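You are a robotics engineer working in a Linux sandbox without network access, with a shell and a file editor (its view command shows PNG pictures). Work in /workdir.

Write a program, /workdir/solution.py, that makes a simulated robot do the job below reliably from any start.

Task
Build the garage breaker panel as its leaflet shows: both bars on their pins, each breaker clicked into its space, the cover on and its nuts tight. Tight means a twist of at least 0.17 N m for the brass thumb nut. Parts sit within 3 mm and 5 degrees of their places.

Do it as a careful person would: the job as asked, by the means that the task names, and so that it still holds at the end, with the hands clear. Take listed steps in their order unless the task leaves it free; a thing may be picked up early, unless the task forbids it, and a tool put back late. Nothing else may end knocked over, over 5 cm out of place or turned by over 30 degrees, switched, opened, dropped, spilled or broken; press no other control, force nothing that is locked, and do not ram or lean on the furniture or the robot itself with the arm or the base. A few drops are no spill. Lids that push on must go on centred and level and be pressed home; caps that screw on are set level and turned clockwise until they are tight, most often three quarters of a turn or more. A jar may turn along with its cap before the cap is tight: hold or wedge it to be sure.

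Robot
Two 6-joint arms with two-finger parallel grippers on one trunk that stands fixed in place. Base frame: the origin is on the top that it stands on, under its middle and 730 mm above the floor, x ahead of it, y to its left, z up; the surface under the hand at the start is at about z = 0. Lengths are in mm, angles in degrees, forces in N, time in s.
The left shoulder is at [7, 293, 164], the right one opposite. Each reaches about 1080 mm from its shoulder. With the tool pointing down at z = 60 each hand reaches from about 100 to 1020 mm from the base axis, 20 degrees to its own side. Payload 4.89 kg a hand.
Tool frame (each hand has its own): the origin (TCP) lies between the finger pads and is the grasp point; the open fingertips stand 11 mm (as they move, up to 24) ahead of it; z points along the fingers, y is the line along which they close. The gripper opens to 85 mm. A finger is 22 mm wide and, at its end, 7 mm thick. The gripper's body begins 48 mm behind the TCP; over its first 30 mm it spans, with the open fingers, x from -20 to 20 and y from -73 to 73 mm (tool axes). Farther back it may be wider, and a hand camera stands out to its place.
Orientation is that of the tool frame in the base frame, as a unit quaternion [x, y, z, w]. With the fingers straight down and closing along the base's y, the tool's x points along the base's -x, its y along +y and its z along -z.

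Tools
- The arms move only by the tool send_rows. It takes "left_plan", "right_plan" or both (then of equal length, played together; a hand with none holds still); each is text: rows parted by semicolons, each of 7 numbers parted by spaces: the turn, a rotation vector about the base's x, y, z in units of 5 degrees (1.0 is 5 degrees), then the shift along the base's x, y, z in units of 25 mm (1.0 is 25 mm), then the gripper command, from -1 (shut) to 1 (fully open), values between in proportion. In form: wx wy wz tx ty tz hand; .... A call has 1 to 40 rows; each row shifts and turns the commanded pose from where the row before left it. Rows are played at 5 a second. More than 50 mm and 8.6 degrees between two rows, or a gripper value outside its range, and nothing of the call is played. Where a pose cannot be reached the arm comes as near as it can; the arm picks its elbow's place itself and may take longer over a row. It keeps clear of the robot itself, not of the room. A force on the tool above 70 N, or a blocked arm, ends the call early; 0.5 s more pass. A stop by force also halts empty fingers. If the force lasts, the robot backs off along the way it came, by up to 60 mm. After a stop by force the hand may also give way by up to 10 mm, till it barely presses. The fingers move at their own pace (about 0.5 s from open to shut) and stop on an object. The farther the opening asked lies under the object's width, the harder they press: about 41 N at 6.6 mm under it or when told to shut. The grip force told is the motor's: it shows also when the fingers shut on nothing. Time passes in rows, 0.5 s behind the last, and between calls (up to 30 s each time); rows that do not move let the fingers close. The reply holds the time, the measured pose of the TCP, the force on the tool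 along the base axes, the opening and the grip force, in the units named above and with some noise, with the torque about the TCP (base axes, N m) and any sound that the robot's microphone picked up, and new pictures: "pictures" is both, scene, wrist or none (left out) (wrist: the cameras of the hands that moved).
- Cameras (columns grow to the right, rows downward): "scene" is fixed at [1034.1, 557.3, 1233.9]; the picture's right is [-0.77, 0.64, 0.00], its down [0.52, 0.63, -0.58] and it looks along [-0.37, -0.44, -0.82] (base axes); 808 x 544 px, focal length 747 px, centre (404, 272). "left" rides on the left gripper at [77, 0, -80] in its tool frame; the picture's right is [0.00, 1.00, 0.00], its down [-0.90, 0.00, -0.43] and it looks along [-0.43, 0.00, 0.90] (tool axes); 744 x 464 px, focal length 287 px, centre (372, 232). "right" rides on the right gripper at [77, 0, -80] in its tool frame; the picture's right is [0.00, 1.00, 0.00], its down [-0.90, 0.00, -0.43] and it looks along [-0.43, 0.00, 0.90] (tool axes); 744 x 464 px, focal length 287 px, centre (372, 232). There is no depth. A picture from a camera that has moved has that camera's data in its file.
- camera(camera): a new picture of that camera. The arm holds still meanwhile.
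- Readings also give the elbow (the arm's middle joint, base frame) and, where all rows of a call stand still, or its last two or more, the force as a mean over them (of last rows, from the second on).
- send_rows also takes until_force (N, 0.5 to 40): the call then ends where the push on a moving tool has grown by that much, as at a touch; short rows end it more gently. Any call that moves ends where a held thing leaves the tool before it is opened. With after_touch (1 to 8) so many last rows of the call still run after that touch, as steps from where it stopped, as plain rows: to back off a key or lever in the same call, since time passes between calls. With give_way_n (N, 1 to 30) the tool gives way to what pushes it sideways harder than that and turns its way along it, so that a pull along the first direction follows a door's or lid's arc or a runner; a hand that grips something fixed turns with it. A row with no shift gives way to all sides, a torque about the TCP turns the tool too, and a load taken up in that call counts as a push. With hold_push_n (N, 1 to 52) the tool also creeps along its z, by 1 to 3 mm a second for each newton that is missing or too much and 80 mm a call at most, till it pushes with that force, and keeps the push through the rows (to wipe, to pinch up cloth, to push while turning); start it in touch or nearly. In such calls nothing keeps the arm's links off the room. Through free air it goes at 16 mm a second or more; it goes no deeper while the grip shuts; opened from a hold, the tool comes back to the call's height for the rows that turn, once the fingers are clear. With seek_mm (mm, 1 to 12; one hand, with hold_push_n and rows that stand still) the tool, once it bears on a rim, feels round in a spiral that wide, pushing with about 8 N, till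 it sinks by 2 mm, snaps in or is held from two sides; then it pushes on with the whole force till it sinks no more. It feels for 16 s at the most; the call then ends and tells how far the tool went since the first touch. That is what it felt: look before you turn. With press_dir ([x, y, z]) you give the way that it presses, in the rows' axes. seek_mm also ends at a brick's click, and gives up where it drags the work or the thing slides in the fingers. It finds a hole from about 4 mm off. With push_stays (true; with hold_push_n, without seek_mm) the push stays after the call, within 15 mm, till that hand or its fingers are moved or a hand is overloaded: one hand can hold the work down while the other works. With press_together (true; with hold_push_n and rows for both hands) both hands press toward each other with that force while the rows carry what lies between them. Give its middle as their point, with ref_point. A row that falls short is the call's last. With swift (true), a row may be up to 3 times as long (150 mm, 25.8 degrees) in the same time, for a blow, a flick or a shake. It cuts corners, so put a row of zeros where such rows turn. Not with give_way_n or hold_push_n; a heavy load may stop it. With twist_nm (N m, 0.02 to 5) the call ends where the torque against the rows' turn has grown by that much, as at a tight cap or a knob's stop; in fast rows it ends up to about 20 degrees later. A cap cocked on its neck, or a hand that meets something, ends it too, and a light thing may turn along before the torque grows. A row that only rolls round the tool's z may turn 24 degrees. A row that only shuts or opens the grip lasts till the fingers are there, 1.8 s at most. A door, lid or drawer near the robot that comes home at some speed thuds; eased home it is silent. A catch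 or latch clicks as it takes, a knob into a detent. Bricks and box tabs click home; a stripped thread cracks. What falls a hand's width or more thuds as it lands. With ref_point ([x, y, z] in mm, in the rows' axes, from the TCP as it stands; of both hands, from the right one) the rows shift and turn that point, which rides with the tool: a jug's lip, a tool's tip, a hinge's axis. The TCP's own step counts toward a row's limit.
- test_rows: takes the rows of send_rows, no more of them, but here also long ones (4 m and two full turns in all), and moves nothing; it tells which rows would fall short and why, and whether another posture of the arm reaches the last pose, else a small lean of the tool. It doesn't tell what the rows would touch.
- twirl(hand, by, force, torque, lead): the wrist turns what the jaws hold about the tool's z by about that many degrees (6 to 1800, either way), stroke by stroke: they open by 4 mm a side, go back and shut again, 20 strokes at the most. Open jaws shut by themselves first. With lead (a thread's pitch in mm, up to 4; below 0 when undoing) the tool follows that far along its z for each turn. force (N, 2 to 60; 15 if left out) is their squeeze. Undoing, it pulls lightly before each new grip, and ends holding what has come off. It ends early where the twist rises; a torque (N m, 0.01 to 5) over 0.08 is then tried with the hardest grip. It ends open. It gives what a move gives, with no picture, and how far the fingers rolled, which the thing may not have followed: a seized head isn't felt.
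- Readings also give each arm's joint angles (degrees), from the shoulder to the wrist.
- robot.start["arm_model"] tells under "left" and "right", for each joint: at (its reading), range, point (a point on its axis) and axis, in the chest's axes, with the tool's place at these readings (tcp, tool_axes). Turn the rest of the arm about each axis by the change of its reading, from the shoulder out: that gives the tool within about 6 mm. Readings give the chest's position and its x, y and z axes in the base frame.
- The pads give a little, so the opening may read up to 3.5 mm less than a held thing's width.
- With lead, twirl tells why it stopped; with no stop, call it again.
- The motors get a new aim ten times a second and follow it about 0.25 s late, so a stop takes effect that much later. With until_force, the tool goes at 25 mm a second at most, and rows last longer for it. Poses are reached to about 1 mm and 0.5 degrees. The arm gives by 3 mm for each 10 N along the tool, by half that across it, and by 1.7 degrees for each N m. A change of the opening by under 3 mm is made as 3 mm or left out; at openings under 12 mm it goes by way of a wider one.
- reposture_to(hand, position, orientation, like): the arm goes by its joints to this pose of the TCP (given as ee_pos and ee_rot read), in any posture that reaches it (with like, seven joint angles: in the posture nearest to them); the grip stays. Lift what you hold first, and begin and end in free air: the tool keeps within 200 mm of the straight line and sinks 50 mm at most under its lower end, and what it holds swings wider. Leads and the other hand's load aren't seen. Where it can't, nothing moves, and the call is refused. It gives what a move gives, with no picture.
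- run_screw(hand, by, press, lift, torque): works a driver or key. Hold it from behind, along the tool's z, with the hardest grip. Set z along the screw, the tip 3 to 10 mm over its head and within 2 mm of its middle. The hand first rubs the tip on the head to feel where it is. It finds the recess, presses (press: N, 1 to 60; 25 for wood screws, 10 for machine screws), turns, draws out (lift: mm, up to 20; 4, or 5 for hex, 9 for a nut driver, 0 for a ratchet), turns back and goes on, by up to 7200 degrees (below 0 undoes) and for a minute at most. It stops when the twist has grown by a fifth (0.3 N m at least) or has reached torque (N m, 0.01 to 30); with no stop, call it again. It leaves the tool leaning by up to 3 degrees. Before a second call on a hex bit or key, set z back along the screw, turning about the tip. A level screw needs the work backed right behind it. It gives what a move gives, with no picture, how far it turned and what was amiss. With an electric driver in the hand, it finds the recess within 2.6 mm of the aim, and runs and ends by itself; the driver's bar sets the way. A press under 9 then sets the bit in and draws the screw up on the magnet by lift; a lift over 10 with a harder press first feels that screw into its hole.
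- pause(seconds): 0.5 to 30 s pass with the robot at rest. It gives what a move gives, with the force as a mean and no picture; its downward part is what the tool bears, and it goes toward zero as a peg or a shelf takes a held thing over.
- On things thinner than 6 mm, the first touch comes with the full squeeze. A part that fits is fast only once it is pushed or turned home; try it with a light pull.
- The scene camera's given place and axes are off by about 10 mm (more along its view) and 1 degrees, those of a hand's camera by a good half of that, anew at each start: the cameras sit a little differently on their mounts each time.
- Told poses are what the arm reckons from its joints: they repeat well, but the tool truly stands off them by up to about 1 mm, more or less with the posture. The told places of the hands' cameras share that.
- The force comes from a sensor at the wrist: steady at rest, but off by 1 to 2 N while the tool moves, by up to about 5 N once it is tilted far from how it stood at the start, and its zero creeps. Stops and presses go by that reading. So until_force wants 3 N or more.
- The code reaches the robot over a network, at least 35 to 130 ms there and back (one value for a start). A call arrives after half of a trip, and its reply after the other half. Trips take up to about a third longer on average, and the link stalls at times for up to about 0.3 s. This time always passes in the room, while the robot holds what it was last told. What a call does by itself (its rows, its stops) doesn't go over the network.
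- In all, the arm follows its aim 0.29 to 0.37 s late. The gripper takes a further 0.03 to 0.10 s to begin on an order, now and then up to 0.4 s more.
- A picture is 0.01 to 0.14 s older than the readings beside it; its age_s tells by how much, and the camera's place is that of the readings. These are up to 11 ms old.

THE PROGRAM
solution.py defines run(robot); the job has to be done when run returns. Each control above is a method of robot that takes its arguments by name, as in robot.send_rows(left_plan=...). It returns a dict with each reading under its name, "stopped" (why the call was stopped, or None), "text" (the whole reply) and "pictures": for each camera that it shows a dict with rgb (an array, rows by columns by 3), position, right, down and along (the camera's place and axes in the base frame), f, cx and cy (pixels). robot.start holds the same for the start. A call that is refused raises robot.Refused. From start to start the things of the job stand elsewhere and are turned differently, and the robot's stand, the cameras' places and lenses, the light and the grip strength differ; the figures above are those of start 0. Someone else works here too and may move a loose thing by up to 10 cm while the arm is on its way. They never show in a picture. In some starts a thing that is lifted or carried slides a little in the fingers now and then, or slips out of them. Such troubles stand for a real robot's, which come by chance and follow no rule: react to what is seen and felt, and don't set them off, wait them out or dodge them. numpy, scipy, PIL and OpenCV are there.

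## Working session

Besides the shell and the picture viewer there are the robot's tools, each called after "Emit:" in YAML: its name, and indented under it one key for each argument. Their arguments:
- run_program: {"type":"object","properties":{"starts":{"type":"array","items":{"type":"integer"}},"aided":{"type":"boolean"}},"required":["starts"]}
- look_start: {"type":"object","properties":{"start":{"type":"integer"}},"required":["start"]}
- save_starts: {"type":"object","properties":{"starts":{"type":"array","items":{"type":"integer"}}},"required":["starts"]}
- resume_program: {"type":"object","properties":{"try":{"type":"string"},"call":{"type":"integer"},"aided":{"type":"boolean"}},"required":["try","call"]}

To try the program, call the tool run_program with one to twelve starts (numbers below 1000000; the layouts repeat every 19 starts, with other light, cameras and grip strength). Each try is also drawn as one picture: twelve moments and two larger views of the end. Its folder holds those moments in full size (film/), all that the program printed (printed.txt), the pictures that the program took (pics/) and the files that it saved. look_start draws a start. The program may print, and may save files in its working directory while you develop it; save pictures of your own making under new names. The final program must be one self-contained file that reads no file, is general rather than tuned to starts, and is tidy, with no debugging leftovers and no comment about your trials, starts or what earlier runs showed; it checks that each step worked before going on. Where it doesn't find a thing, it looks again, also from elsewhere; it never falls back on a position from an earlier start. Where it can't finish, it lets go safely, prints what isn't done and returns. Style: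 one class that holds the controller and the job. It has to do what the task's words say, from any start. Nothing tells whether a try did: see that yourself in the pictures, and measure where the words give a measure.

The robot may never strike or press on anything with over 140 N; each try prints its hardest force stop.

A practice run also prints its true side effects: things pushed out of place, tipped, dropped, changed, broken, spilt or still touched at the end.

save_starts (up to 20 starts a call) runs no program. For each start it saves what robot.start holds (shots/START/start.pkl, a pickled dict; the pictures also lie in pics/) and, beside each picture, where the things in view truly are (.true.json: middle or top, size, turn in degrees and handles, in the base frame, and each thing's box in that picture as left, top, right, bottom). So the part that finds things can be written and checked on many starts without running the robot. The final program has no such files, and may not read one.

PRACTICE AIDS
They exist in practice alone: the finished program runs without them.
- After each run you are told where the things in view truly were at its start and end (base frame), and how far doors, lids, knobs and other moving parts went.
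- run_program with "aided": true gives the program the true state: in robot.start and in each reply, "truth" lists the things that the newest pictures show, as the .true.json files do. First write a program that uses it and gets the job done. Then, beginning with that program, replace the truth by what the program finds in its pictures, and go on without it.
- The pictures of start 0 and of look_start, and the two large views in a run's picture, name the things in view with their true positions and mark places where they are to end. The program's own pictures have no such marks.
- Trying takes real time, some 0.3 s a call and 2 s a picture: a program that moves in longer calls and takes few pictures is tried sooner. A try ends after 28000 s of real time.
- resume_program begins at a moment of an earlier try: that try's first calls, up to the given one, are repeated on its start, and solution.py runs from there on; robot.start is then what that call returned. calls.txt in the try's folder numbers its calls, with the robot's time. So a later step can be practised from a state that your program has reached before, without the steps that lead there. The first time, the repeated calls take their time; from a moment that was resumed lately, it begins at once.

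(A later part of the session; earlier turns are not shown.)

Emit:
run_program:
  starts: [1,2,4,6,7,9,10,12,13,14,16,18]
  aided: true

```text
start 1: the program ran to its end; ended at 1736 s after 452 calls; force stops 0; side effects: none; picture: runs/013_start1/film.png
truly, at the start (base frame, mm): garage breaker panel middle [526.0, -31.0, 47.0], turned 91.0 degrees; neutral bar middle [459.0, -338.0, 26.0], turned 91.0 degrees; ground bar middle [509.0, -337.0, 26.0], turned 91.0 degrees; panel cover middle [578.0, 275.0, 34.0], turned -179.0 degrees; white double breaker middle [769.0, -277.0, 30.0], turned 1.0 degrees; blue breaker middle [587.0, -291.0, 45.0], turned 91.0 degrees; red breaker middle [663.0, -105.0, 21.0], turned 59.0 degrees; blue breaker middle [663.0, -399.0, 21.0], turned 105.0 degrees; yellow breaker middle [543.0, -461.0, 19.0], turned -89.0 degrees; green double breaker middle [586.0, -229.0, 45.0], turned 91.0 degrees; red breaker middle [568.0, -342.0, 21.0], turned 87.0 degrees; blue breaker middle [767.0, 100.0, 19.0], turned 1.0 degrees; red breaker middle [758.0, -465.0, 17.0], turned -89.0 degrees; blue breaker middle [685.0, -272.0, 21.0], turned -42.0 degrees; brass thumb nut middle [769.0, 5.0, 7.0], turned 51.0 degrees; brass thumb nut middle [770.0, -141.0, 9.0], turned 99.0 degrees
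truly, at the end (base frame, mm): garage breaker panel middle [526.0, -32.0, 47.0], turned 91.0 degrees; panel cover middle [526.0, -32.0, 74.0], turned 91.0 degrees; white double breaker middle [528.0, -129.0, 55.0], turned 92.0 degrees; blue breaker middle [527.0, -100.0, 55.0], turned 91.0 degrees; red breaker middle [524.0, 56.0, 55.0], turned 91.0 degrees; blue breaker middle [524.0, 36.0, 55.0], turned 91.0 degrees; yellow breaker middle [526.0, -41.0, 55.0], turned 92.0 degrees; green double breaker middle [525.0, -12.0, 55.0], turned 92.0 degrees; red breaker middle [527.0, -80.0, 55.0], turned 91.0 degrees; blue breaker middle [523.0, 75.0, 55.0], turned 91.0 degrees; red breaker middle [525.0, 17.0, 55.0], turned 91.0 degrees; blue breaker middle [527.0, -61.0, 55.0], turned 92.0 degrees; brass thumb nut middle [597.0, -163.0, 73.0], turned 12.0 degrees; brass thumb nut middle [590.0, 103.0, 73.0], turned 39.0 degrees; brass thumb nut middle [455.0, 100.0, 73.0], turned -104.0 degrees; brass thumb nut middle [461.0, -166.0, 73.0], turned -80.0 degrees
Setback: the fingers met something on the way to the red part.
the nut part is not seen in the right hand
The panel is built.
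calls 452 clock 1736.0 real 3563 cpu 121

start 2: the program ran to its end; ended at 1957 s after 617 calls; force stops 0; side effects: none; picture: runs/013_start2/film.png
truly, at the start (base frame, mm): garage breaker panel middle [538.0, 21.0, 47.0], turned 93.0 degrees; neutral bar middle [482.0, -288.0, 26.0], turned 93.0 degrees; ground bar middle [532.0, -285.0, 26.0], turned 93.0 degrees; panel cover middle [580.0, 329.0, 34.0], turned -177.0 degrees; white double breaker middle [685.0, -24.0, 31.0], turned -113.0 degrees; blue breaker middle [679.0, -395.0, 21.0], turned -88.0 degrees; red breaker middle [714.0, -105.0, 45.0], turned 93.0 degrees; blue breaker middle [650.0, -306.0, 21.0], turned 125.0 degrees; yellow breaker middle [433.0, -323.0, 17.0], turned -177.0 degrees; green double breaker middle [800.0, -176.0, 27.0], turned 1.0 degrees; red breaker middle [607.0, -381.0, 21.0], turned -93.0 degrees; blue breaker middle [503.0, -183.0, 21.0], turned -91.0 degrees; red breaker middle [738.0, -326.0, 21.0], turned 176.0 degrees; blue breaker middle [690.0, -153.0, 21.0], turned -115.0 degrees; brass thumb nut middle [759.0, 93.0, 19.0], turned -101.0 degrees; brass thumb nut middle [756.0, 5.0, 19.0], turned -4.0 degrees
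truly, at the end (base frame, mm): garage breaker panel middle [538.0, 21.0, 47.0], turned 93.0 degrees; panel cover middle [538.0, 22.0, 74.0], turned 93.0 degrees; white double breaker middle [544.0, -76.0, 55.0], turned 93.0 degrees; blue breaker middle [532.0, 127.0, 55.0], turned 93.0 degrees; red breaker middle [541.0, -28.0, 55.0], turned 93.0 degrees; blue breaker middle [540.0, -8.0, 55.0], turned 93.0 degrees; yellow breaker middle [539.0, 11.0, 55.0], turned 94.0 degrees; green double breaker middle [537.0, 40.0, 55.0], turned 93.0 degrees; red breaker middle [533.0, 108.0, 55.0], turned 94.0 degrees; blue breaker middle [542.0, -47.0, 55.0], turned 93.0 degrees; red breaker middle [535.0, 69.0, 55.0], turned 93.0 degrees; blue breaker middle [534.0, 89.0, 55.0], turned 94.0 degrees; brass thumb nut middle [614.0, -108.0, 73.0], turned -109.0 degrees; brass thumb nut middle [478.0, -116.0, 73.0], turned -19.0 degrees; brass thumb nut middle [463.0, 150.0, 73.0], turned 66.0 degrees; brass thumb nut middle [767.0, 204.0, 9.0], turned -64.0 degrees
Setback: the blue part slipped out of the right hand.
Setback: no nut part is in sight.
Setback: no nut part is in sight.
Setback: no nut part is in sight.
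Setback: no nut part is in sight.
Setback: no nut part is in sight.
Setback: no nut part is in sight.
Setback: no nut part is in sight.
Setback: no nut part is in sight.
Stopped: the nut part could not be built in. Not done: nut
calls 617 clock 1957.3 real 3892 cpu 208

start 4: the program ran to its end; ended at 1625 s after 425 calls; force stops 0; side effects: none; picture: runs/013_start4/film.png
truly, at the start (base frame, mm): garage breaker panel middle [469.0, -43.0, 47.0], turned 89.0 degrees; neutral bar middle [388.0, -346.0, 26.0], turned 89.0 degrees; ground bar middle [438.0, -347.0, 26.0], turned 89.0 degrees; panel cover middle [536.0, 261.0, 34.0], turned 179.0 degrees; white double breaker middle [632.0, -335.0, 31.0], turned -30.0 degrees; blue breaker middle [524.0, -349.0, 21.0], turned 145.0 degrees; red breaker middle [687.0, -53.0, 21.0], turned -50.0 degrees; blue breaker middle [631.0, -430.0, 21.0], turned -147.0 degrees; yellow breaker middle [408.0, -475.0, 18.0], turned -91.0 degrees; green double breaker middle [520.0, -243.0, 45.0], turned 89.0 degrees; red breaker middle [549.0, -460.0, 21.0], turned -110.0 degrees; blue breaker middle [586.0, -173.0, 45.0], turned 1.0 degrees; red breaker middle [708.0, -353.0, 18.0], turned -3.0 degrees; blue breaker middle [623.0, -218.0, 21.0], turned 134.0 degrees; brass thumb nut middle [655.0, -121.0, 19.0], turned 141.0 degrees; brass thumb nut middle [599.0, 24.0, 19.0], turned -3.0 degrees
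truly, at the end (base frame, mm): garage breaker panel middle [469.0, -43.0, 47.0], turned 89.0 degrees; panel cover middle [470.0, -43.0, 74.0], turned 89.0 degrees; white double breaker middle [467.0, -140.0, 55.0], turned 89.0 degrees; blue breaker middle [469.0, -72.0, 55.0], turned 89.0 degrees; red breaker middle [471.0, 44.0, 55.0], turned 89.0 degrees; blue breaker middle [471.0, 25.0, 55.0], turned 89.0 degrees; yellow breaker middle [469.0, -53.0, 55.0], turned 89.0 degrees; green double breaker middle [470.0, -23.0, 55.0], turned 89.0 degrees; red breaker middle [470.0, 6.0, 55.0], turned 89.0 degrees; blue breaker middle [468.0, -111.0, 55.0], turned 89.0 degrees; red breaker middle [468.0, -91.0, 55.0], turned 90.0 degrees; blue breaker middle [471.0, 64.0, 55.0], turned 89.0 degrees; brass thumb nut middle [398.0, -174.0, 73.0], turned 120.0 degrees; brass thumb nut middle [540.0, 89.0, 73.0], turned -13.0 degrees; brass thumb nut middle [534.0, -177.0, 73.0], turned 101.0 degrees; brass thumb nut middle [404.0, 92.0, 73.0], turned 112.0 degrees
The panel is built.
calls 425 clock 1625.4 real 3565 cpu 129

start 6: the program ran to its end; ended at 1723 s after 460 calls; force stops 0; side effects: none; picture: runs/013_start6/film.png
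truly, at the start (base frame, mm): garage breaker panel middle [436.0, -29.0, 47.0], turned -92.0 degrees; neutral bar middle [520.0, 274.0, 26.0], turned -92.0 degrees; ground bar middle [470.0, 276.0, 26.0], turned -92.0 degrees; panel cover middle [368.0, -332.0, 34.0], turned -2.0 degrees; white double breaker middle [349.0, 403.0, 29.0], turned 88.0 degrees; blue breaker middle [294.0, 347.0, 21.0], turned 73.0 degrees; red breaker middle [304.0, -152.0, 21.0], turned 166.0 degrees; blue breaker middle [217.0, 222.0, 21.0], turned 152.0 degrees; yellow breaker middle [528.0, 394.0, 20.0], turned 88.0 degrees; green double breaker middle [299.0, 201.0, 31.0], turned 12.0 degrees; red breaker middle [390.0, 296.0, 45.0], turned -92.0 degrees; blue breaker middle [386.0, 222.0, 21.0], turned 68.0 degrees; red breaker middle [212.0, 296.0, 21.0], turned -180.0 degrees; blue breaker middle [223.0, 25.0, 21.0], turned 145.0 degrees; brass thumb nut middle [314.0, -24.0, 19.0], turned -96.0 degrees; brass thumb nut middle [169.0, -94.0, 7.0], turned 69.0 degrees
truly, at the end (base frame, mm): garage breaker panel middle [436.0, -29.0, 47.0], turned -92.0 degrees; panel cover middle [437.0, -28.0, 74.0], turned 88.0 degrees; white double breaker middle [439.0, 68.0, 55.0], turned -92.0 degrees; blue breaker middle [438.0, 39.0, 55.0], turned -92.0 degrees; red breaker middle [435.0, -77.0, 55.0], turned -91.0 degrees; blue breaker middle [434.0, -96.0, 55.0], turned -92.0 degrees; yellow breaker middle [436.0, -19.0, 55.0], turned -91.0 degrees; green double breaker middle [436.0, -48.0, 55.0], turned -92.0 degrees; red breaker middle [438.0, 20.0, 55.0], turned -91.0 degrees; blue breaker middle [437.0, 1.0, 55.0], turned -92.0 degrees; red breaker middle [434.0, -116.0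, 55.0], turned -91.0 degrees; blue breaker middle [433.0, -135.0, 55.0], turned -92.0 degrees; brass thumb nut middle [501.0, -163.0, 73.0], turned -113.0 degrees; brass thumb nut middle [365.0, -160.0, 73.0], turned 62.0 degrees; brass thumb nut middle [508.0, 103.0, 73.0], turned 77.0 degrees; brass thumb nut middle [372.0, 106.0, 73.0], turned 52.0 degrees
Setback: the fingers met something on the way to the blue part.
The panel is built.
calls 460 clock 1723.1 real 3490 cpu 116

start 7: the program did not end by itself; ended at 52 s after 30 calls; force stops 0; side effects: none; picture: runs/013_start7/film.png
truly, at the start (base frame, mm): garage breaker panel middle [475.0, 10.0, 47.0], turned 90.0 degrees; neutral bar middle [400.0, -295.0, 26.0], turned 90.0 degrees; ground bar middle [450.0, -295.0, 26.0], turned 90.0 degrees; panel cover middle [535.0, 315.0, 34.0], turned 180.0 degrees; white double breaker middle [643.0, -251.0, 45.0], turned 90.0 degrees; blue breaker middle [530.0, -423.0, 19.0], turned -90.0 degrees; red breaker middle [727.0, -118.0, 17.0], turned 0.0 degrees; blue breaker middle [668.0, -331.0, 21.0], turned 127.0 degrees; yellow breaker middle [650.0, -425.0, 18.0], turned -90.0 degrees; green double breaker middle [533.0, -249.0, 31.0], turned -91.0 degrees; red breaker middle [519.0, -352.0, 21.0], turned 140.0 degrees; blue breaker middle [616.0, -2.0, 21.0], turned -106.0 degrees; red breaker middle [643.0, -375.0, 45.0], turned 90.0 degrees; blue breaker middle [595.0, -154.0, 21.0], turned -154.0 degrees; brass thumb nut middle [714.0, -264.0, 9.0], turned 165.0 degrees; brass thumb nut middle [646.0, 127.0, 19.0], turned -141.0 degrees
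truly, at the end (base frame, mm): garage breaker panel middle [475.0, 10.0, 47.0], turned 90.0 degrees; neutral bar middle [400.0, -295.0, 26.0], turned 90.0 degrees; ground bar middle [450.0, -295.0, 26.0], turned 90.0 degrees; panel cover middle [535.0, 315.0, 34.0], turned 180.0 degrees; white double breaker middle [643.0, -251.0, 45.0], turned 90.0 degrees; blue breaker middle [530.0, -423.0, 19.0], turned -90.0 degrees; red breaker middle [727.0, -118.0, 17.0], turned 0.0 degrees; blue breaker middle [668.0, -331.0, 21.0], turned 127.0 degrees; yellow breaker middle [650.0, -425.0, 18.0], turned -90.0 degrees; green double breaker middle [533.0, -249.0, 31.0], turned -91.0 degrees; red breaker middle [519.0, -352.0, 21.0], turned 140.0 degrees; blue breaker middle [616.0, -2.0, 21.0], turned -106.0 degrees; red breaker middle [643.0, -375.0, 45.0], turned 90.0 degrees; blue breaker middle [595.0, -154.0, 21.0], turned -154.0 degrees; brass thumb nut middle [714.0, -264.0, 9.0], turned 165.0 degrees; brass thumb nut middle [646.0, 127.0, 19.0], turned -141.0 degrees

start 9: the program ran to its end; ended at 2392 s after 739 calls; force stops 0; side effects: none; picture: runs/013_start9/film.png
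truly, at the start (base frame, mm): garage breaker panel middle [543.0, 55.0, 47.0], turned -95.0 degrees; neutral bar middle [500.0, -295.0, 26.0], turned 90.0 degrees; ground bar middle [550.0, -295.0, 26.0], turned 90.0 degrees; panel cover middle [635.0, 315.0, 34.0], turned 180.0 degrees; white double breaker middle [792.0, -240.0, 31.0], turned 5.0 degrees; blue breaker middle [450.0, -238.0, 18.0], turned -179.0 degrees; red breaker middle [743.0, -127.0, 45.0], turned 90.0 degrees; blue breaker middle [797.0, -320.0, 21.0], turned 16.0 degrees; yellow breaker middle [608.0, -391.0, 21.0], turned -79.0 degrees; green double breaker middle [823.0, -12.0, 28.0], turned 0.0 degrees; red breaker middle [675.0, -421.0, 19.0], turned -90.0 degrees; blue breaker middle [694.0, -257.0, 21.0], turned -90.0 degrees; red breaker middle [773.0, -397.0, 21.0], turned -91.0 degrees; blue breaker middle [672.0, -189.0, 21.0], turned -122.0 degrees; brass thumb nut middle [800.0, 120.0, 19.0], turned -50.0 degrees; brass thumb nut middle [735.0, 139.0, 19.0], turned -177.0 degrees
truly, at the end (base frame, mm): garage breaker panel middle [543.0, 55.0, 47.0], turned -95.0 degrees; panel cover middle [544.0, 54.0, 74.0], turned 85.0 degrees; white double breaker middle [551.0, 151.0, 55.0], turned -95.0 degrees; blue breaker middle [549.0, 122.0, 55.0], turned -95.0 degrees; red breaker middle [547.0, 103.0, 55.0], turned -95.0 degrees; blue breaker middle [537.0, -13.0, 55.0], turned -94.0 degrees; yellow breaker middle [544.0, 64.0, 55.0], turned -95.0 degrees; green double breaker middle [542.0, 35.0, 55.0], turned -95.0 degrees; red breaker middle [536.0, -32.0, 55.0], turned -95.0 degrees; blue breaker middle [546.0, 84.0, 55.0], turned -94.0 degrees; red breaker middle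 [539.0, 6.0, 55.0], turned -95.0 degrees; blue breaker middle [534.0, -52.0, 55.0], turned -95.0 degrees; brass thumb nut middle [464.0, -72.0, 73.0], turned -111.0 degrees; brass thumb nut middle [622.0, 181.0, 73.0], turned 180.0 degrees; brass thumb nut middle [487.0, 193.0, 73.0], turned 98.0 degrees; brass thumb nut middle [600.0, -84.0, 73.0], turned -4.0 degrees
Setback: the copper part slipped out of the right hand.
Setback: no copper part is in sight.
Setback: the red part slipped out of the right hand.
Setback: the fingers met something on the way to the red part.
Setback: the fingers met something on the way to the red part.
Setback: the fingers met something on the way to the red part.
Setback: the cover part slipped out of the left hand.
Setback: the nut part slipped out of the left hand.
Setback: the nut part slipped out of the left hand.
Setback: the nut part slipped out of the left hand.
The panel is built.
calls 739 clock 2392.2 real 4701 cpu 195

start 10: the program ran to its end; ended at 2106 s after 601 calls; force stops 0; side effects: none; picture: runs/013_start10/film.png
truly, at the start (base frame, mm): garage breaker panel middle [566.0, 8.0, 47.0], turned -97.0 degrees; neutral bar middle [500.0, -295.0, 26.0], turned 90.0 degrees; ground bar middle [550.0, -295.0, 26.0], turned 90.0 degrees; panel cover middle [635.0, 315.0, 34.0], turned 180.0 degrees; white double breaker middle [800.0, -255.0, 31.0], turned -8.0 degrees; blue breaker middle [647.0, -214.0, 21.0], turned -179.0 degrees; red breaker middle [763.0, -172.0, 21.0], turned -91.0 degrees; blue breaker middle [541.0, -413.0, 21.0], turned -91.0 degrees; yellow breaker middle [629.0, -425.0, 18.0], turned -90.0 degrees; green double breaker middle [662.0, -322.0, 31.0],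 turned 140.0 degrees; red breaker middle [454.0, -230.0, 19.0], turned 180.0 degrees; blue breaker middle [825.0, 46.0, 17.0], turned 0.0 degrees; red breaker middle [707.0, -245.0, 21.0], turned -174.0 degrees; blue breaker middle [709.0, -65.0, 21.0], turned -24.0 degrees; brass thumb nut middle [736.0, 62.0, 19.0], turned 111.0 degrees; brass thumb nut middle [559.0, -190.0, 19.0], turned -33.0 degrees
truly, at the end (base frame, mm): garage breaker panel middle [566.0, 7.0, 47.0], turned -97.0 degrees; panel cover middle [566.0, 6.0, 74.0], turned 83.0 degrees; white double breaker middle [577.0, 103.0, 55.0], turned -97.0 degrees; blue breaker middle [574.0, 74.0, 55.0], turned -97.0 degrees; red breaker middle [560.0, -41.0, 55.0], turned -97.0 degrees; blue breaker middle [558.0, -61.0, 55.0], turned -97.0 degrees; yellow breaker middle [567.0, 16.0, 55.0], turned -97.0 degrees; green double breaker middle [563.0, -12.0, 55.0], turned -96.0 degrees; red breaker middle [555.0, -80.0, 55.0], turned -96.0 degrees; blue breaker middle [553.0, -99.0, 55.0], turned -97.0 degrees; red breaker middle [571.0, 55.0, 55.0], turned -96.0 degrees; blue breaker middle [569.0, 36.0, 55.0], turned -97.0 degrees; brass thumb nut middle [649.0, 131.0, 73.0], turned 65.0 degrees; brass thumb nut middle [618.0, -133.0, 73.0], turned -95.0 degrees; brass thumb nut middle [514.0, 147.0, 73.0], turned 20.0 degrees; brass thumb nut middle [483.0, -117.0, 73.0], turned 121.0 degrees
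Setback: a part is not where it was.
Setback: a part is not where it was.
Setback: a part is not where it was.
Setback: a part is not where it was.
Setback: a part is not where it was.
The panel is built.
calls 601 clock 2106.3 real 4254 cpu 164

start 12: the program did not end by itself; ended at 49 s after 30 calls; force stops 0; side effects: none; picture: runs/013_start12/film.png
truly, at the start (base frame, mm): garage breaker panel middle [475.0, 10.0, 47.0], turned 90.0 degrees; neutral bar middle [400.0, -295.0, 26.0], turned 90.0 degrees; ground bar middle [450.0, -295.0, 26.0], turned 90.0 degrees; panel cover middle [535.0, 315.0, 34.0], turned 180.0 degrees; white double breaker middle [586.0, -391.0, 31.0], turned -92.0 degrees; blue breaker middle [496.0, -221.0, 21.0], turned 171.0 degrees; red breaker middle [577.0, -211.0, 21.0], turned 175.0 degrees; blue breaker middle [643.0, -313.0, 45.0], turned 90.0 degrees; yellow breaker middle [535.0, -309.0, 21.0], turned -123.0 degrees; green double breaker middle [405.0, -430.0, 27.0], turned -90.0 degrees; red breaker middle [709.0, -268.0, 21.0], turned 5.0 degrees; blue breaker middle [711.0, -92.0, 20.0], turned 0.0 degrees; red breaker middle [678.0, -430.0, 17.0], turned -90.0 degrees; blue breaker middle [507.0, -419.0, 19.0], turned -90.0 degrees; brass thumb nut middle [676.0, 10.0, 19.0], turned -122.0 degrees; brass thumb nut middle [714.0, 124.0, 9.0], turned -63.0 degrees
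truly, at the end (base frame, mm): garage breaker panel middle [475.0, 10.0, 47.0], turned 90.0 degrees; neutral bar middle [400.0, -295.0, 26.0], turned 90.0 degrees; ground bar middle [450.0, -295.0, 26.0], turned 90.0 degrees; panel cover middle [535.0, 315.0, 34.0], turned 180.0 degrees; white double breaker middle [586.0, -391.0, 31.0], turned -92.0 degrees; blue breaker middle [496.0, -221.0, 21.0], turned 171.0 degrees; red breaker middle [577.0, -211.0, 21.0], turned 175.0 degrees; blue breaker middle [643.0, -313.0, 45.0], turned 90.0 degrees; yellow breaker middle [535.0, -309.0, 21.0], turned -123.0 degrees; green double breaker middle [405.0, -430.0, 27.0], turned -90.0 degrees; red breaker middle [709.0, -268.0, 21.0], turned 5.0 degrees; blue breaker middle [711.0, -92.0, 20.0], turned 0.0 degrees; red breaker middle [678.0, -430.0, 17.0], turned -90.0 degrees; blue breaker middle [507.0, -419.0, 19.0], turned -90.0 degrees; brass thumb nut middle [676.0, 10.0, 19.0], turned -122.0 degrees; brass thumb nut middle [714.0, 124.0, 9.0], turned -63.0 degrees

start 13: the program did not end by itself; ended at 49 s after 30 calls; force stops 0; side effects: none; picture: runs/013_start13/film.png
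truly, at the start (base frame, mm): garage breaker panel middle [475.0, 10.0, 47.0], turned 90.0 degrees; neutral bar middle [400.0, -295.0, 26.0], turned 90.0 degrees; ground bar middle [450.0, -295.0, 26.0], turned 90.0 degrees; panel cover middle [535.0, 315.0, 34.0], turned 180.0 degrees; white double breaker middle [643.0, -251.0, 45.0], turned 90.0 degrees; blue breaker middle [454.0, -425.0, 17.0], turned -90.0 degrees; red breaker middle [717.0, -143.0, 19.0], turned 0.0 degrees; blue breaker middle [643.0, -313.0, 45.0], turned 90.0 degrees; yellow breaker middle [721.0, -392.0, 17.0], turned 0.0 degrees; green double breaker middle [544.0, -232.0, 31.0], turned -140.0 degrees; red breaker middle [552.0, -329.0, 21.0], turned -49.0 degrees; blue breaker middle [595.0, 53.0, 21.0], turned -165.0 degrees; red breaker middle [589.0, -408.0, 21.0], turned -94.0 degrees; blue breaker middle [643.0, -189.0, 45.0], turned 90.0 degrees; brass thumb nut middle [617.0, -42.0, 19.0], turned 115.0 degrees; brass thumb nut middle [635.0, 114.0, 19.0], turned -108.0 degrees
truly, at the end (base frame, mm): garage breaker panel middle [475.0, 10.0, 47.0], turned 90.0 degrees; neutral bar middle [400.0, -295.0, 26.0], turned 90.0 degrees; ground bar middle [450.0, -295.0, 26.0], turned 90.0 degrees; panel cover middle [535.0, 315.0, 34.0], turned 180.0 degrees; white double breaker middle [643.0, -251.0, 45.0], turned 90.0 degrees; blue breaker middle [454.0, -425.0, 17.0], turned -90.0 degrees; red breaker middle [717.0, -143.0, 19.0], turned 0.0 degrees; blue breaker middle [643.0, -313.0, 45.0], turned 90.0 degrees; yellow breaker middle [721.0, -392.0, 17.0], turned 0.0 degrees; green double breaker middle [544.0, -232.0, 31.0], turned -140.0 degrees; red breaker middle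 [552.0, -329.0, 21.0], turned -49.0 degrees; blue breaker middle [595.0, 53.0, 21.0], turned -165.0 degrees; red breaker middle [589.0, -408.0, 21.0], turned -94.0 degrees; blue breaker middle [643.0, -189.0, 45.0], turned 90.0 degrees; brass thumb nut middle [617.0, -42.0, 19.0], turned 115.0 degrees; brass thumb nut middle [635.0, 114.0, 19.0], turned -108.0 degrees

start 14: the program did not end by itself; ended at 52 s after 30 calls; force stops 0; side effects: none; picture: runs/013_start14/film.png
truly, at the start (base frame, mm): garage breaker panel middle [467.0, 14.0, 47.0], turned 89.0 degrees; neutral bar middle [389.0, -291.0, 26.0], turned 89.0 degrees; ground bar middle [439.0, -291.0, 26.0], turned 89.0 degrees; panel cover middle [530.0, 318.0, 34.0], turned 179.0 degrees; white double breaker middle [423.0, -180.0, 31.0], turned -124.0 degrees; blue breaker middle [366.0, -390.0, 21.0], turned -129.0 degrees; red breaker middle [575.0, -248.0, 21.0], turned 159.0 degrees; blue breaker middle [487.0, -318.0, 21.0], turned -169.0 degrees; yellow breaker middle [707.0, -249.0, 19.0], turned -1.0 degrees; green double breaker middle [520.0, -186.0, 45.0], turned 89.0 degrees; red breaker middle [466.0, -424.0, 18.0], turned -91.0 degrees; blue breaker middle [598.0, -66.0, 21.0], turned -33.0 degrees; red breaker middle [639.0, -412.0, 21.0], turned -91.0 degrees; blue breaker middle [713.0, -372.0, 17.0], turned -1.0 degrees; brass thumb nut middle [710.0, -120.0, 7.0], turned -51.0 degrees; brass thumb nut middle [612.0, 46.0, 19.0], turned 143.0 degrees
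truly, at the end (base frame, mm): garage breaker panel middle [467.0, 14.0, 47.0], turned 89.0 degrees; neutral bar middle [389.0, -291.0, 26.0], turned 89.0 degrees; ground bar middle [439.0, -291.0, 26.0], turned 89.0 degrees; panel cover middle [530.0, 318.0, 34.0], turned 179.0 degrees; white double breaker middle [423.0, -180.0, 31.0], turned -124.0 degrees; blue breaker middle [366.0, -390.0, 21.0], turned -129.0 degrees; red breaker middle [575.0, -248.0, 21.0], turned 159.0 degrees; blue breaker middle [487.0, -318.0, 21.0], turned -169.0 degrees; yellow breaker middle [707.0, -249.0, 19.0], turned -1.0 degrees; green double breaker middle [520.0, -186.0, 45.0], turned 89.0 degrees; red breaker middle [466.0, -424.0, 18.0], turned -91.0 degrees; blue breaker middle [598.0, -66.0, 21.0], turned -33.0 degrees; red breaker middle [639.0, -412.0, 21.0], turned -91.0 degrees; blue breaker middle [713.0, -372.0, 17.0], turned -1.0 degrees; brass thumb nut middle [710.0, -120.0, 7.0], turned -51.0 degrees; brass thumb nut middle [612.0, 46.0, 19.0], turned 143.0 degrees

start 16: the program did not end by itself; ended at 50 s after 30 calls; force stops 0; side effects: none; picture: runs/013_start16/film.png
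truly, at the start (base frame, mm): garage breaker panel middle [425.0, 33.0, 47.0], turned 89.0 degrees; neutral bar middle [344.0, -271.0, 26.0], turned 89.0 degrees; ground bar middle [394.0, -272.0, 26.0], turned 89.0 degrees; panel cover middle [491.0, 337.0, 34.0], turned 179.0 degrees; white double breaker middle [588.0, -231.0, 45.0], turned 89.0 degrees; blue breaker middle [448.0, -276.0, 45.0], turned 6.0 degrees; red breaker middle [602.0, -150.0, 21.0], turned 112.0 degrees; blue breaker middle [640.0, -310.0, 21.0], turned 37.0 degrees; yellow breaker middle [452.0, -379.0, 21.0], turned -100.0 degrees; green double breaker middle [408.0, -153.0, 31.0], turned 114.0 degrees; red breaker middle [497.0, -299.0, 21.0], turned -149.0 degrees; blue breaker middle [665.0, 67.0, 20.0], turned -1.0 degrees; red breaker middle [669.0, -385.0, 17.0], turned -1.0 degrees; blue breaker middle [503.0, -177.0, 21.0], turned 174.0 degrees; brass thumb nut middle [549.0, -32.0, 19.0], turned -176.0 degrees; brass thumb nut middle [639.0, 145.0, 19.0], turned -14.0 degrees
truly, at the end (base frame, mm): garage breaker panel middle [425.0, 33.0, 47.0], turned 89.0 degrees; neutral bar middle [344.0, -271.0, 26.0], turned 89.0 degrees; ground bar middle [394.0, -272.0, 26.0], turned 89.0 degrees; panel cover middle [491.0, 337.0, 34.0], turned 179.0 degrees; white double breaker middle [588.0, -231.0, 45.0], turned 89.0 degrees; blue breaker middle [448.0, -276.0, 45.0], turned 6.0 degrees; red breaker middle [602.0, -150.0, 21.0], turned 112.0 degrees; blue breaker middle [640.0, -310.0, 21.0], turned 37.0 degrees; yellow breaker middle [452.0, -379.0, 21.0], turned -100.0 degrees; green double breaker middle [408.0, -153.0, 31.0], turned 114.0 degrees; red breaker middle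 [497.0, -299.0, 21.0], turned -149.0 degrees; blue breaker middle [665.0, 67.0, 20.0], turned -1.0 degrees; red breaker middle [669.0, -385.0, 17.0], turned -1.0 degrees; blue breaker middle [503.0, -177.0, 21.0], turned 174.0 degrees; brass thumb nut middle [549.0, -32.0, 19.0], turned -176.0 degrees; brass thumb nut middle [639.0, 145.0, 19.0], turned -14.0 degrees

start 18: the program did not end by itself; ended at 48 s after 30 calls; force stops 0; side effects: none; picture: runs/013_start18/film.png
truly, at the start (base frame, mm): garage breaker panel middle [484.0, 50.0, 47.0], turned 87.0 degrees; neutral bar middle [393.0, -250.0, 26.0], turned 87.0 degrees; ground bar middle [442.0, -253.0, 26.0], turned 87.0 degrees; panel cover middle [560.0, 352.0, 34.0], turned 177.0 degrees; white double breaker middle [695.0, -191.0, 31.0], turned -5.0 degrees; blue breaker middle [615.0, 86.0, 21.0], turned 159.0 degrees; red breaker middle [644.0, -95.0, 45.0], turned 87.0 degrees; blue breaker middle [674.0, -299.0, 21.0], turned 5.0 degrees; yellow breaker middle [487.0, -293.0, 21.0], turned -173.0 degrees; green double breaker middle [525.0, -193.0, 31.0], turned -46.0 degrees; red breaker middle [398.0, -364.0, 22.0], turned -93.0 degrees; blue breaker middle [547.0, -284.0, 45.0], turned -163.0 degrees; red breaker middle [631.0, -367.0, 21.0], turned -92.0 degrees; blue breaker middle [629.0, 1.0, 21.0], turned 169.0 degrees; brass thumb nut middle [396.0, -160.0, 19.0], turned -79.0 degrees; brass thumb nut middle [742.0, 7.0, 7.0], turned 154.0 degrees
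truly, at the end (base frame, mm): garage breaker panel middle [484.0, 50.0, 47.0], turned 87.0 degrees; neutral bar middle [393.0, -250.0, 26.0], turned 87.0 degrees; ground bar middle [442.0, -253.0, 26.0], turned 87.0 degrees; panel cover middle [560.0, 352.0, 34.0], turned 177.0 degrees; white double breaker middle [695.0, -191.0, 31.0], turned -5.0 degrees; blue breaker middle [615.0, 86.0, 21.0], turned 159.0 degrees; red breaker middle [644.0, -95.0, 45.0], turned 87.0 degrees; blue breaker middle [674.0, -299.0, 21.0], turned 5.0 degrees; yellow breaker middle [487.0, -293.0, 21.0], turned -173.0 degrees; green double breaker middle [525.0, -193.0, 31.0], turned -46.0 degrees; red breaker middle [398.0, -364.0, 22.0], turned -93.0 degrees; blue breaker middle [547.0, -284.0, 45.0], turned -163.0 degrees; red breaker middle [631.0, -367.0, 21.0], turned -92.0 degrees; blue breaker middle [629.0, 1.0, 21.0], turned 169.0 degrees; brass thumb nut middle [396.0, -160.0, 19.0], turned -79.0 degrees; brass thumb nut middle [742.0, 7.0, 7.0], turned 154.0 degrees
```

```bash
cd /workdir; ls runs/013_start7; tail -5 runs/013_start7/printed.txt; tail -3 runs/013_start7/log.txt;  tail -3 runs/013_start7/calls.txt; free -m; cat /sys/fs/cgroup/memory.max /sys/fs/cgroup/memory.peak /sys/fs/cgroup/memory.events 2>/dev/null; dmesg 2>/dev/null | tail; df -h /workdir | tail -1; for s in 7 12 13 14 16 18; do tail -1 runs/013_start$s/log.txt | cut -c1-150; done
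```

```text
calls.txt
film
film.png
log.txt
looks.pkl
pics
printed.txt
solution.py
     find white 1 [([643.0, -251.0, 45.0], 0, 0.58), ([438.0, 124.0, 68.0], 1, 0.05)]
     find green 1 [([533.0, -249.0, 31.0], 1, 0.57)]
     find blue 4 [([595.0, -154.0, 21.0], 1, 0.61), ([616.0, -2.0, 21.0], 1, 0.59), ([668.0, -331.0, 21.0], 1, 0.57), ([530.0, -423.0, 19.0], 1, 0.45)]
28 48.3 s send_rows
29 48.5 s camera
30 51.5 s send_rows
               total        used        free      shared  buff/cache   available
Mem:            3984         330        3696          13         163        3653
Swap:              0           0           0
/dev/vda        252G  4.1G   78G   6% /
     find blue 4 [([595.0, -154.0, 21.0], 1, 0.61), ([616.0, -2.0, 21.0], 1, 0.59), ([668.0, -331.0, 21.0], 1, 0.57), ([530.0, -423.0, 19.0], 1, 0.45)
     find green 1 [([406.0, -430.0, 26.0], 1, 0.59)]
     find red 3 [([590.0, -409.0, 20.0], 1, 0.6), ([717.0, -144.0, 18.0], 1, 0.55), ([553.0, -330.0, 21.0], 1, 0.54)]
     find silver 1 [([390.0, -290.0, 26.0], 0, 0.47), ([388.0, 295.0, 20.0], 1, 0.09)]
     find copper 1 [([394.0, -271.0, 26.0], 0, 0.34), ([403.0, -18.0, 42.0], 0, 0.02)]
     find copper 1 [([442.0, -253.0, 25.0], 0, 0.29), ([459.0, -4.0, 21.0], 0, 0.01)]
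```

```bash
cd /workdir && for s in 1 2 6 9 10; do echo == $s; grep -n "SETBACK\|leant\|REFUSED" runs/013_start$s/log.txt | cut -c1-140; done; grep "PLAN\|STOCK" runs/013_start4/log.txt | cut -c1-200
```

```text
== 1
335:SETBACK the fingers met something on the way to the red part
== 2
325:SETBACK the blue part slipped out of the right hand
591:SETBACK no nut part is in sight
621:SETBACK no nut part is in sight
657:SETBACK no nut part is in sight
694:SETBACK no nut part is in sight
724:SETBACK no nut part is in sight
760:SETBACK no nut part is in sight
797:SETBACK no nut part is in sight
827:SETBACK no nut part is in sight
== 6
142:SETBACK the fingers met something on the way to the blue part
== 9
95:SETBACK the copper part slipped out of the right hand
178:SETBACK no copper part is in sight
334:SETBACK the red part slipped out of the right hand
514:SETBACK the fingers met something on the way to the red part
569:SETBACK the fingers met something on the way to the red part
624:SETBACK the fingers met something on the way to the red part
825:SETBACK the cover part slipped out of the left hand
901:SETBACK the nut part slipped out of the left hand
949:SETBACK the nut part slipped out of the left hand
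1024:SETBACK the nut part slipped out of the left hand
== 10
264:SETBACK a part is not where it was
320:SETBACK a part is not where it was
376:SETBACK a part is not where it was
432:SETBACK a part is not where it was
488:SETBACK a part is not where it was
STOCK leaflet [305.9 -45.2  -0.1  -0.   -0.   89.1] panel [469.2 -43.   11.9  -0.    0.   88.8] missing {}
PLAN call 30 step 0 silver silver right  cost 0.9 part [ 387.6 -346.6   18.8    0.    -0.    88.8] w 12 tilt 0
PLAN call 43 step 1 copper copper right  cost 0.9 part [ 437.6 -347.    18.5   -0.     0.    88.8] w 12 tilt 0
PLAN call 56 step 2 white NONE 11s
PLAN call 56 step 2 white white left ASIDE [ 744.8 -199.    19.3    0.    90.     0. ] cost 11.3 part [ 600.7 -324.2   31.3   15.2   89.1  -15.2] w 58 tilt 60
STOCK leaflet [304.9 -81.4  -0.1  -0.   -0.   88.9] panel [469.2 -43.   12.    0.    0.   88.8] missing {}
PLAN call 88 step 2 white white left ASIDE [ 744.8 -199.    19.3    0.    90.     0. ] cost 11.3 part [ 600.7 -324.    31.3   15.3   89.1  -15.3] w 58 tilt 60
PLAN call 90 step 2 white NONE 5s
PLAN call 90 step 2 white white right HANDOVER cost 0.6 part [ 600.6 -324.7   31.3  116.5  -20.4  116.5] w 74 tilt 0
STOCK leaflet [301.5 -11.6  -0.1  -0.   -0.   90.3] panel [469.3 -43.1  12.1   0.    0.   88.8] missing {}
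PLAN call 122 step 2 white white right HANDOVER cost 0.6 part [ 600.7 -324.1   31.3  116.7  -20.   116.7] w 74 tilt 0
PLAN call 144 step 3 blue blue right  cost 0.8 part [ 585.3 -173.7   12.    -0.     0.     1.2] w 44 tilt 0
PLAN call 159 step 4 red red right HANDOVER cost 1.3 part [ 738.  -354.1    9.6   -1.7  -73.6   -3.5] w 74 tilt 2
PLAN call 181 step 5 blue blue right HANDOVER cost 1.0 part [ 537.5 -379.4   21.5  -52.1  -78.6  -52.1] w 74 tilt 0
PLAN call 204 step 6 yellow yellow right HANDOVER cost 2.9 part [ 375.  -476.7   18.1 -117.6   12.4 -120.3] w 58 tilt 2
PLAN call 227 step 7 green green right  cost 0.9 part [ 519.1 -243.    12.     0.    -0.    89.1] w 44 tilt 0
PLAN call 242 step 8 red red right HANDOVER cost 1.5 part [ 564.5 -429.7   21.5   48.3  -80.3   48.3] w 74 tilt 0
PLAN call 264 step 9 blue blue right HANDOVER cost 1.2 part [ 660.  -414.7   21.5   22.4  -88.    22.4] w 74 tilt 0
PLAN call 287 step 10 red red left HANDOVER cost 2.7 part [711.6 -31.2  21.5  32.  -85.8  32. ] w 58 tilt 0
PLAN call 309 step 11 blue blue right HANDOVER cost 1.2 part [ 628.8 -252.    21.5  -62.2  -73.5  -62.2] w 74 tilt 0
PLAN call 331 step 12 cover cover left  cost 0.9 part [535.9 260.8  23.8   0.    0.   -1.3] w 4 tilt 0
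PLAN call 344 step 13 nut nut right  cost 0.7 part [ 654.6 -120.8   12.    -0.     0.    -0.9] w 24.5 tilt 0
PLAN call 366 step 14 nut nut left  cost 1.0 part [666.1 138.7  11.9   0.    0.   12.1] w 24.5 tilt 0
PLAN call 386 step 15 nut nut left  cost 1.6 part [664.3  53.2  11.9  -0.    0.   -3. ] w 24.5 tilt 0
PLAN call 405 step 16 nut nut left  cost 1.1 part [599.   23.4  11.9  -0.    0.    2.1] w 24.5 tilt 0
```

```bash
cd /workdir && ls && wc -l src/* && free -m
```

```text
ba0.py
ba1.py
cal0.pkl
data.py
detect_test.txt
dev0.py
devwrap.txt
dv.py
fake.py
g0.py
lib0.py
lib1.py
mk.sh
mont.py
par.sh
pics
plan_test.txt
runs
shots
solution.py
src
start0
v
  216 src/10_geom.py
  140 src/20_view.py
  164 src/30_models.py
   74 src/40_fit.py
  299 src/45_find.py
  168 src/50_grasps.py
  774 src/60_job.py
 1835 total
               total        used        free      shared  buff/cache   available
Mem:            3984         356        3487          13         365        3628
Swap:              0           0           0
```

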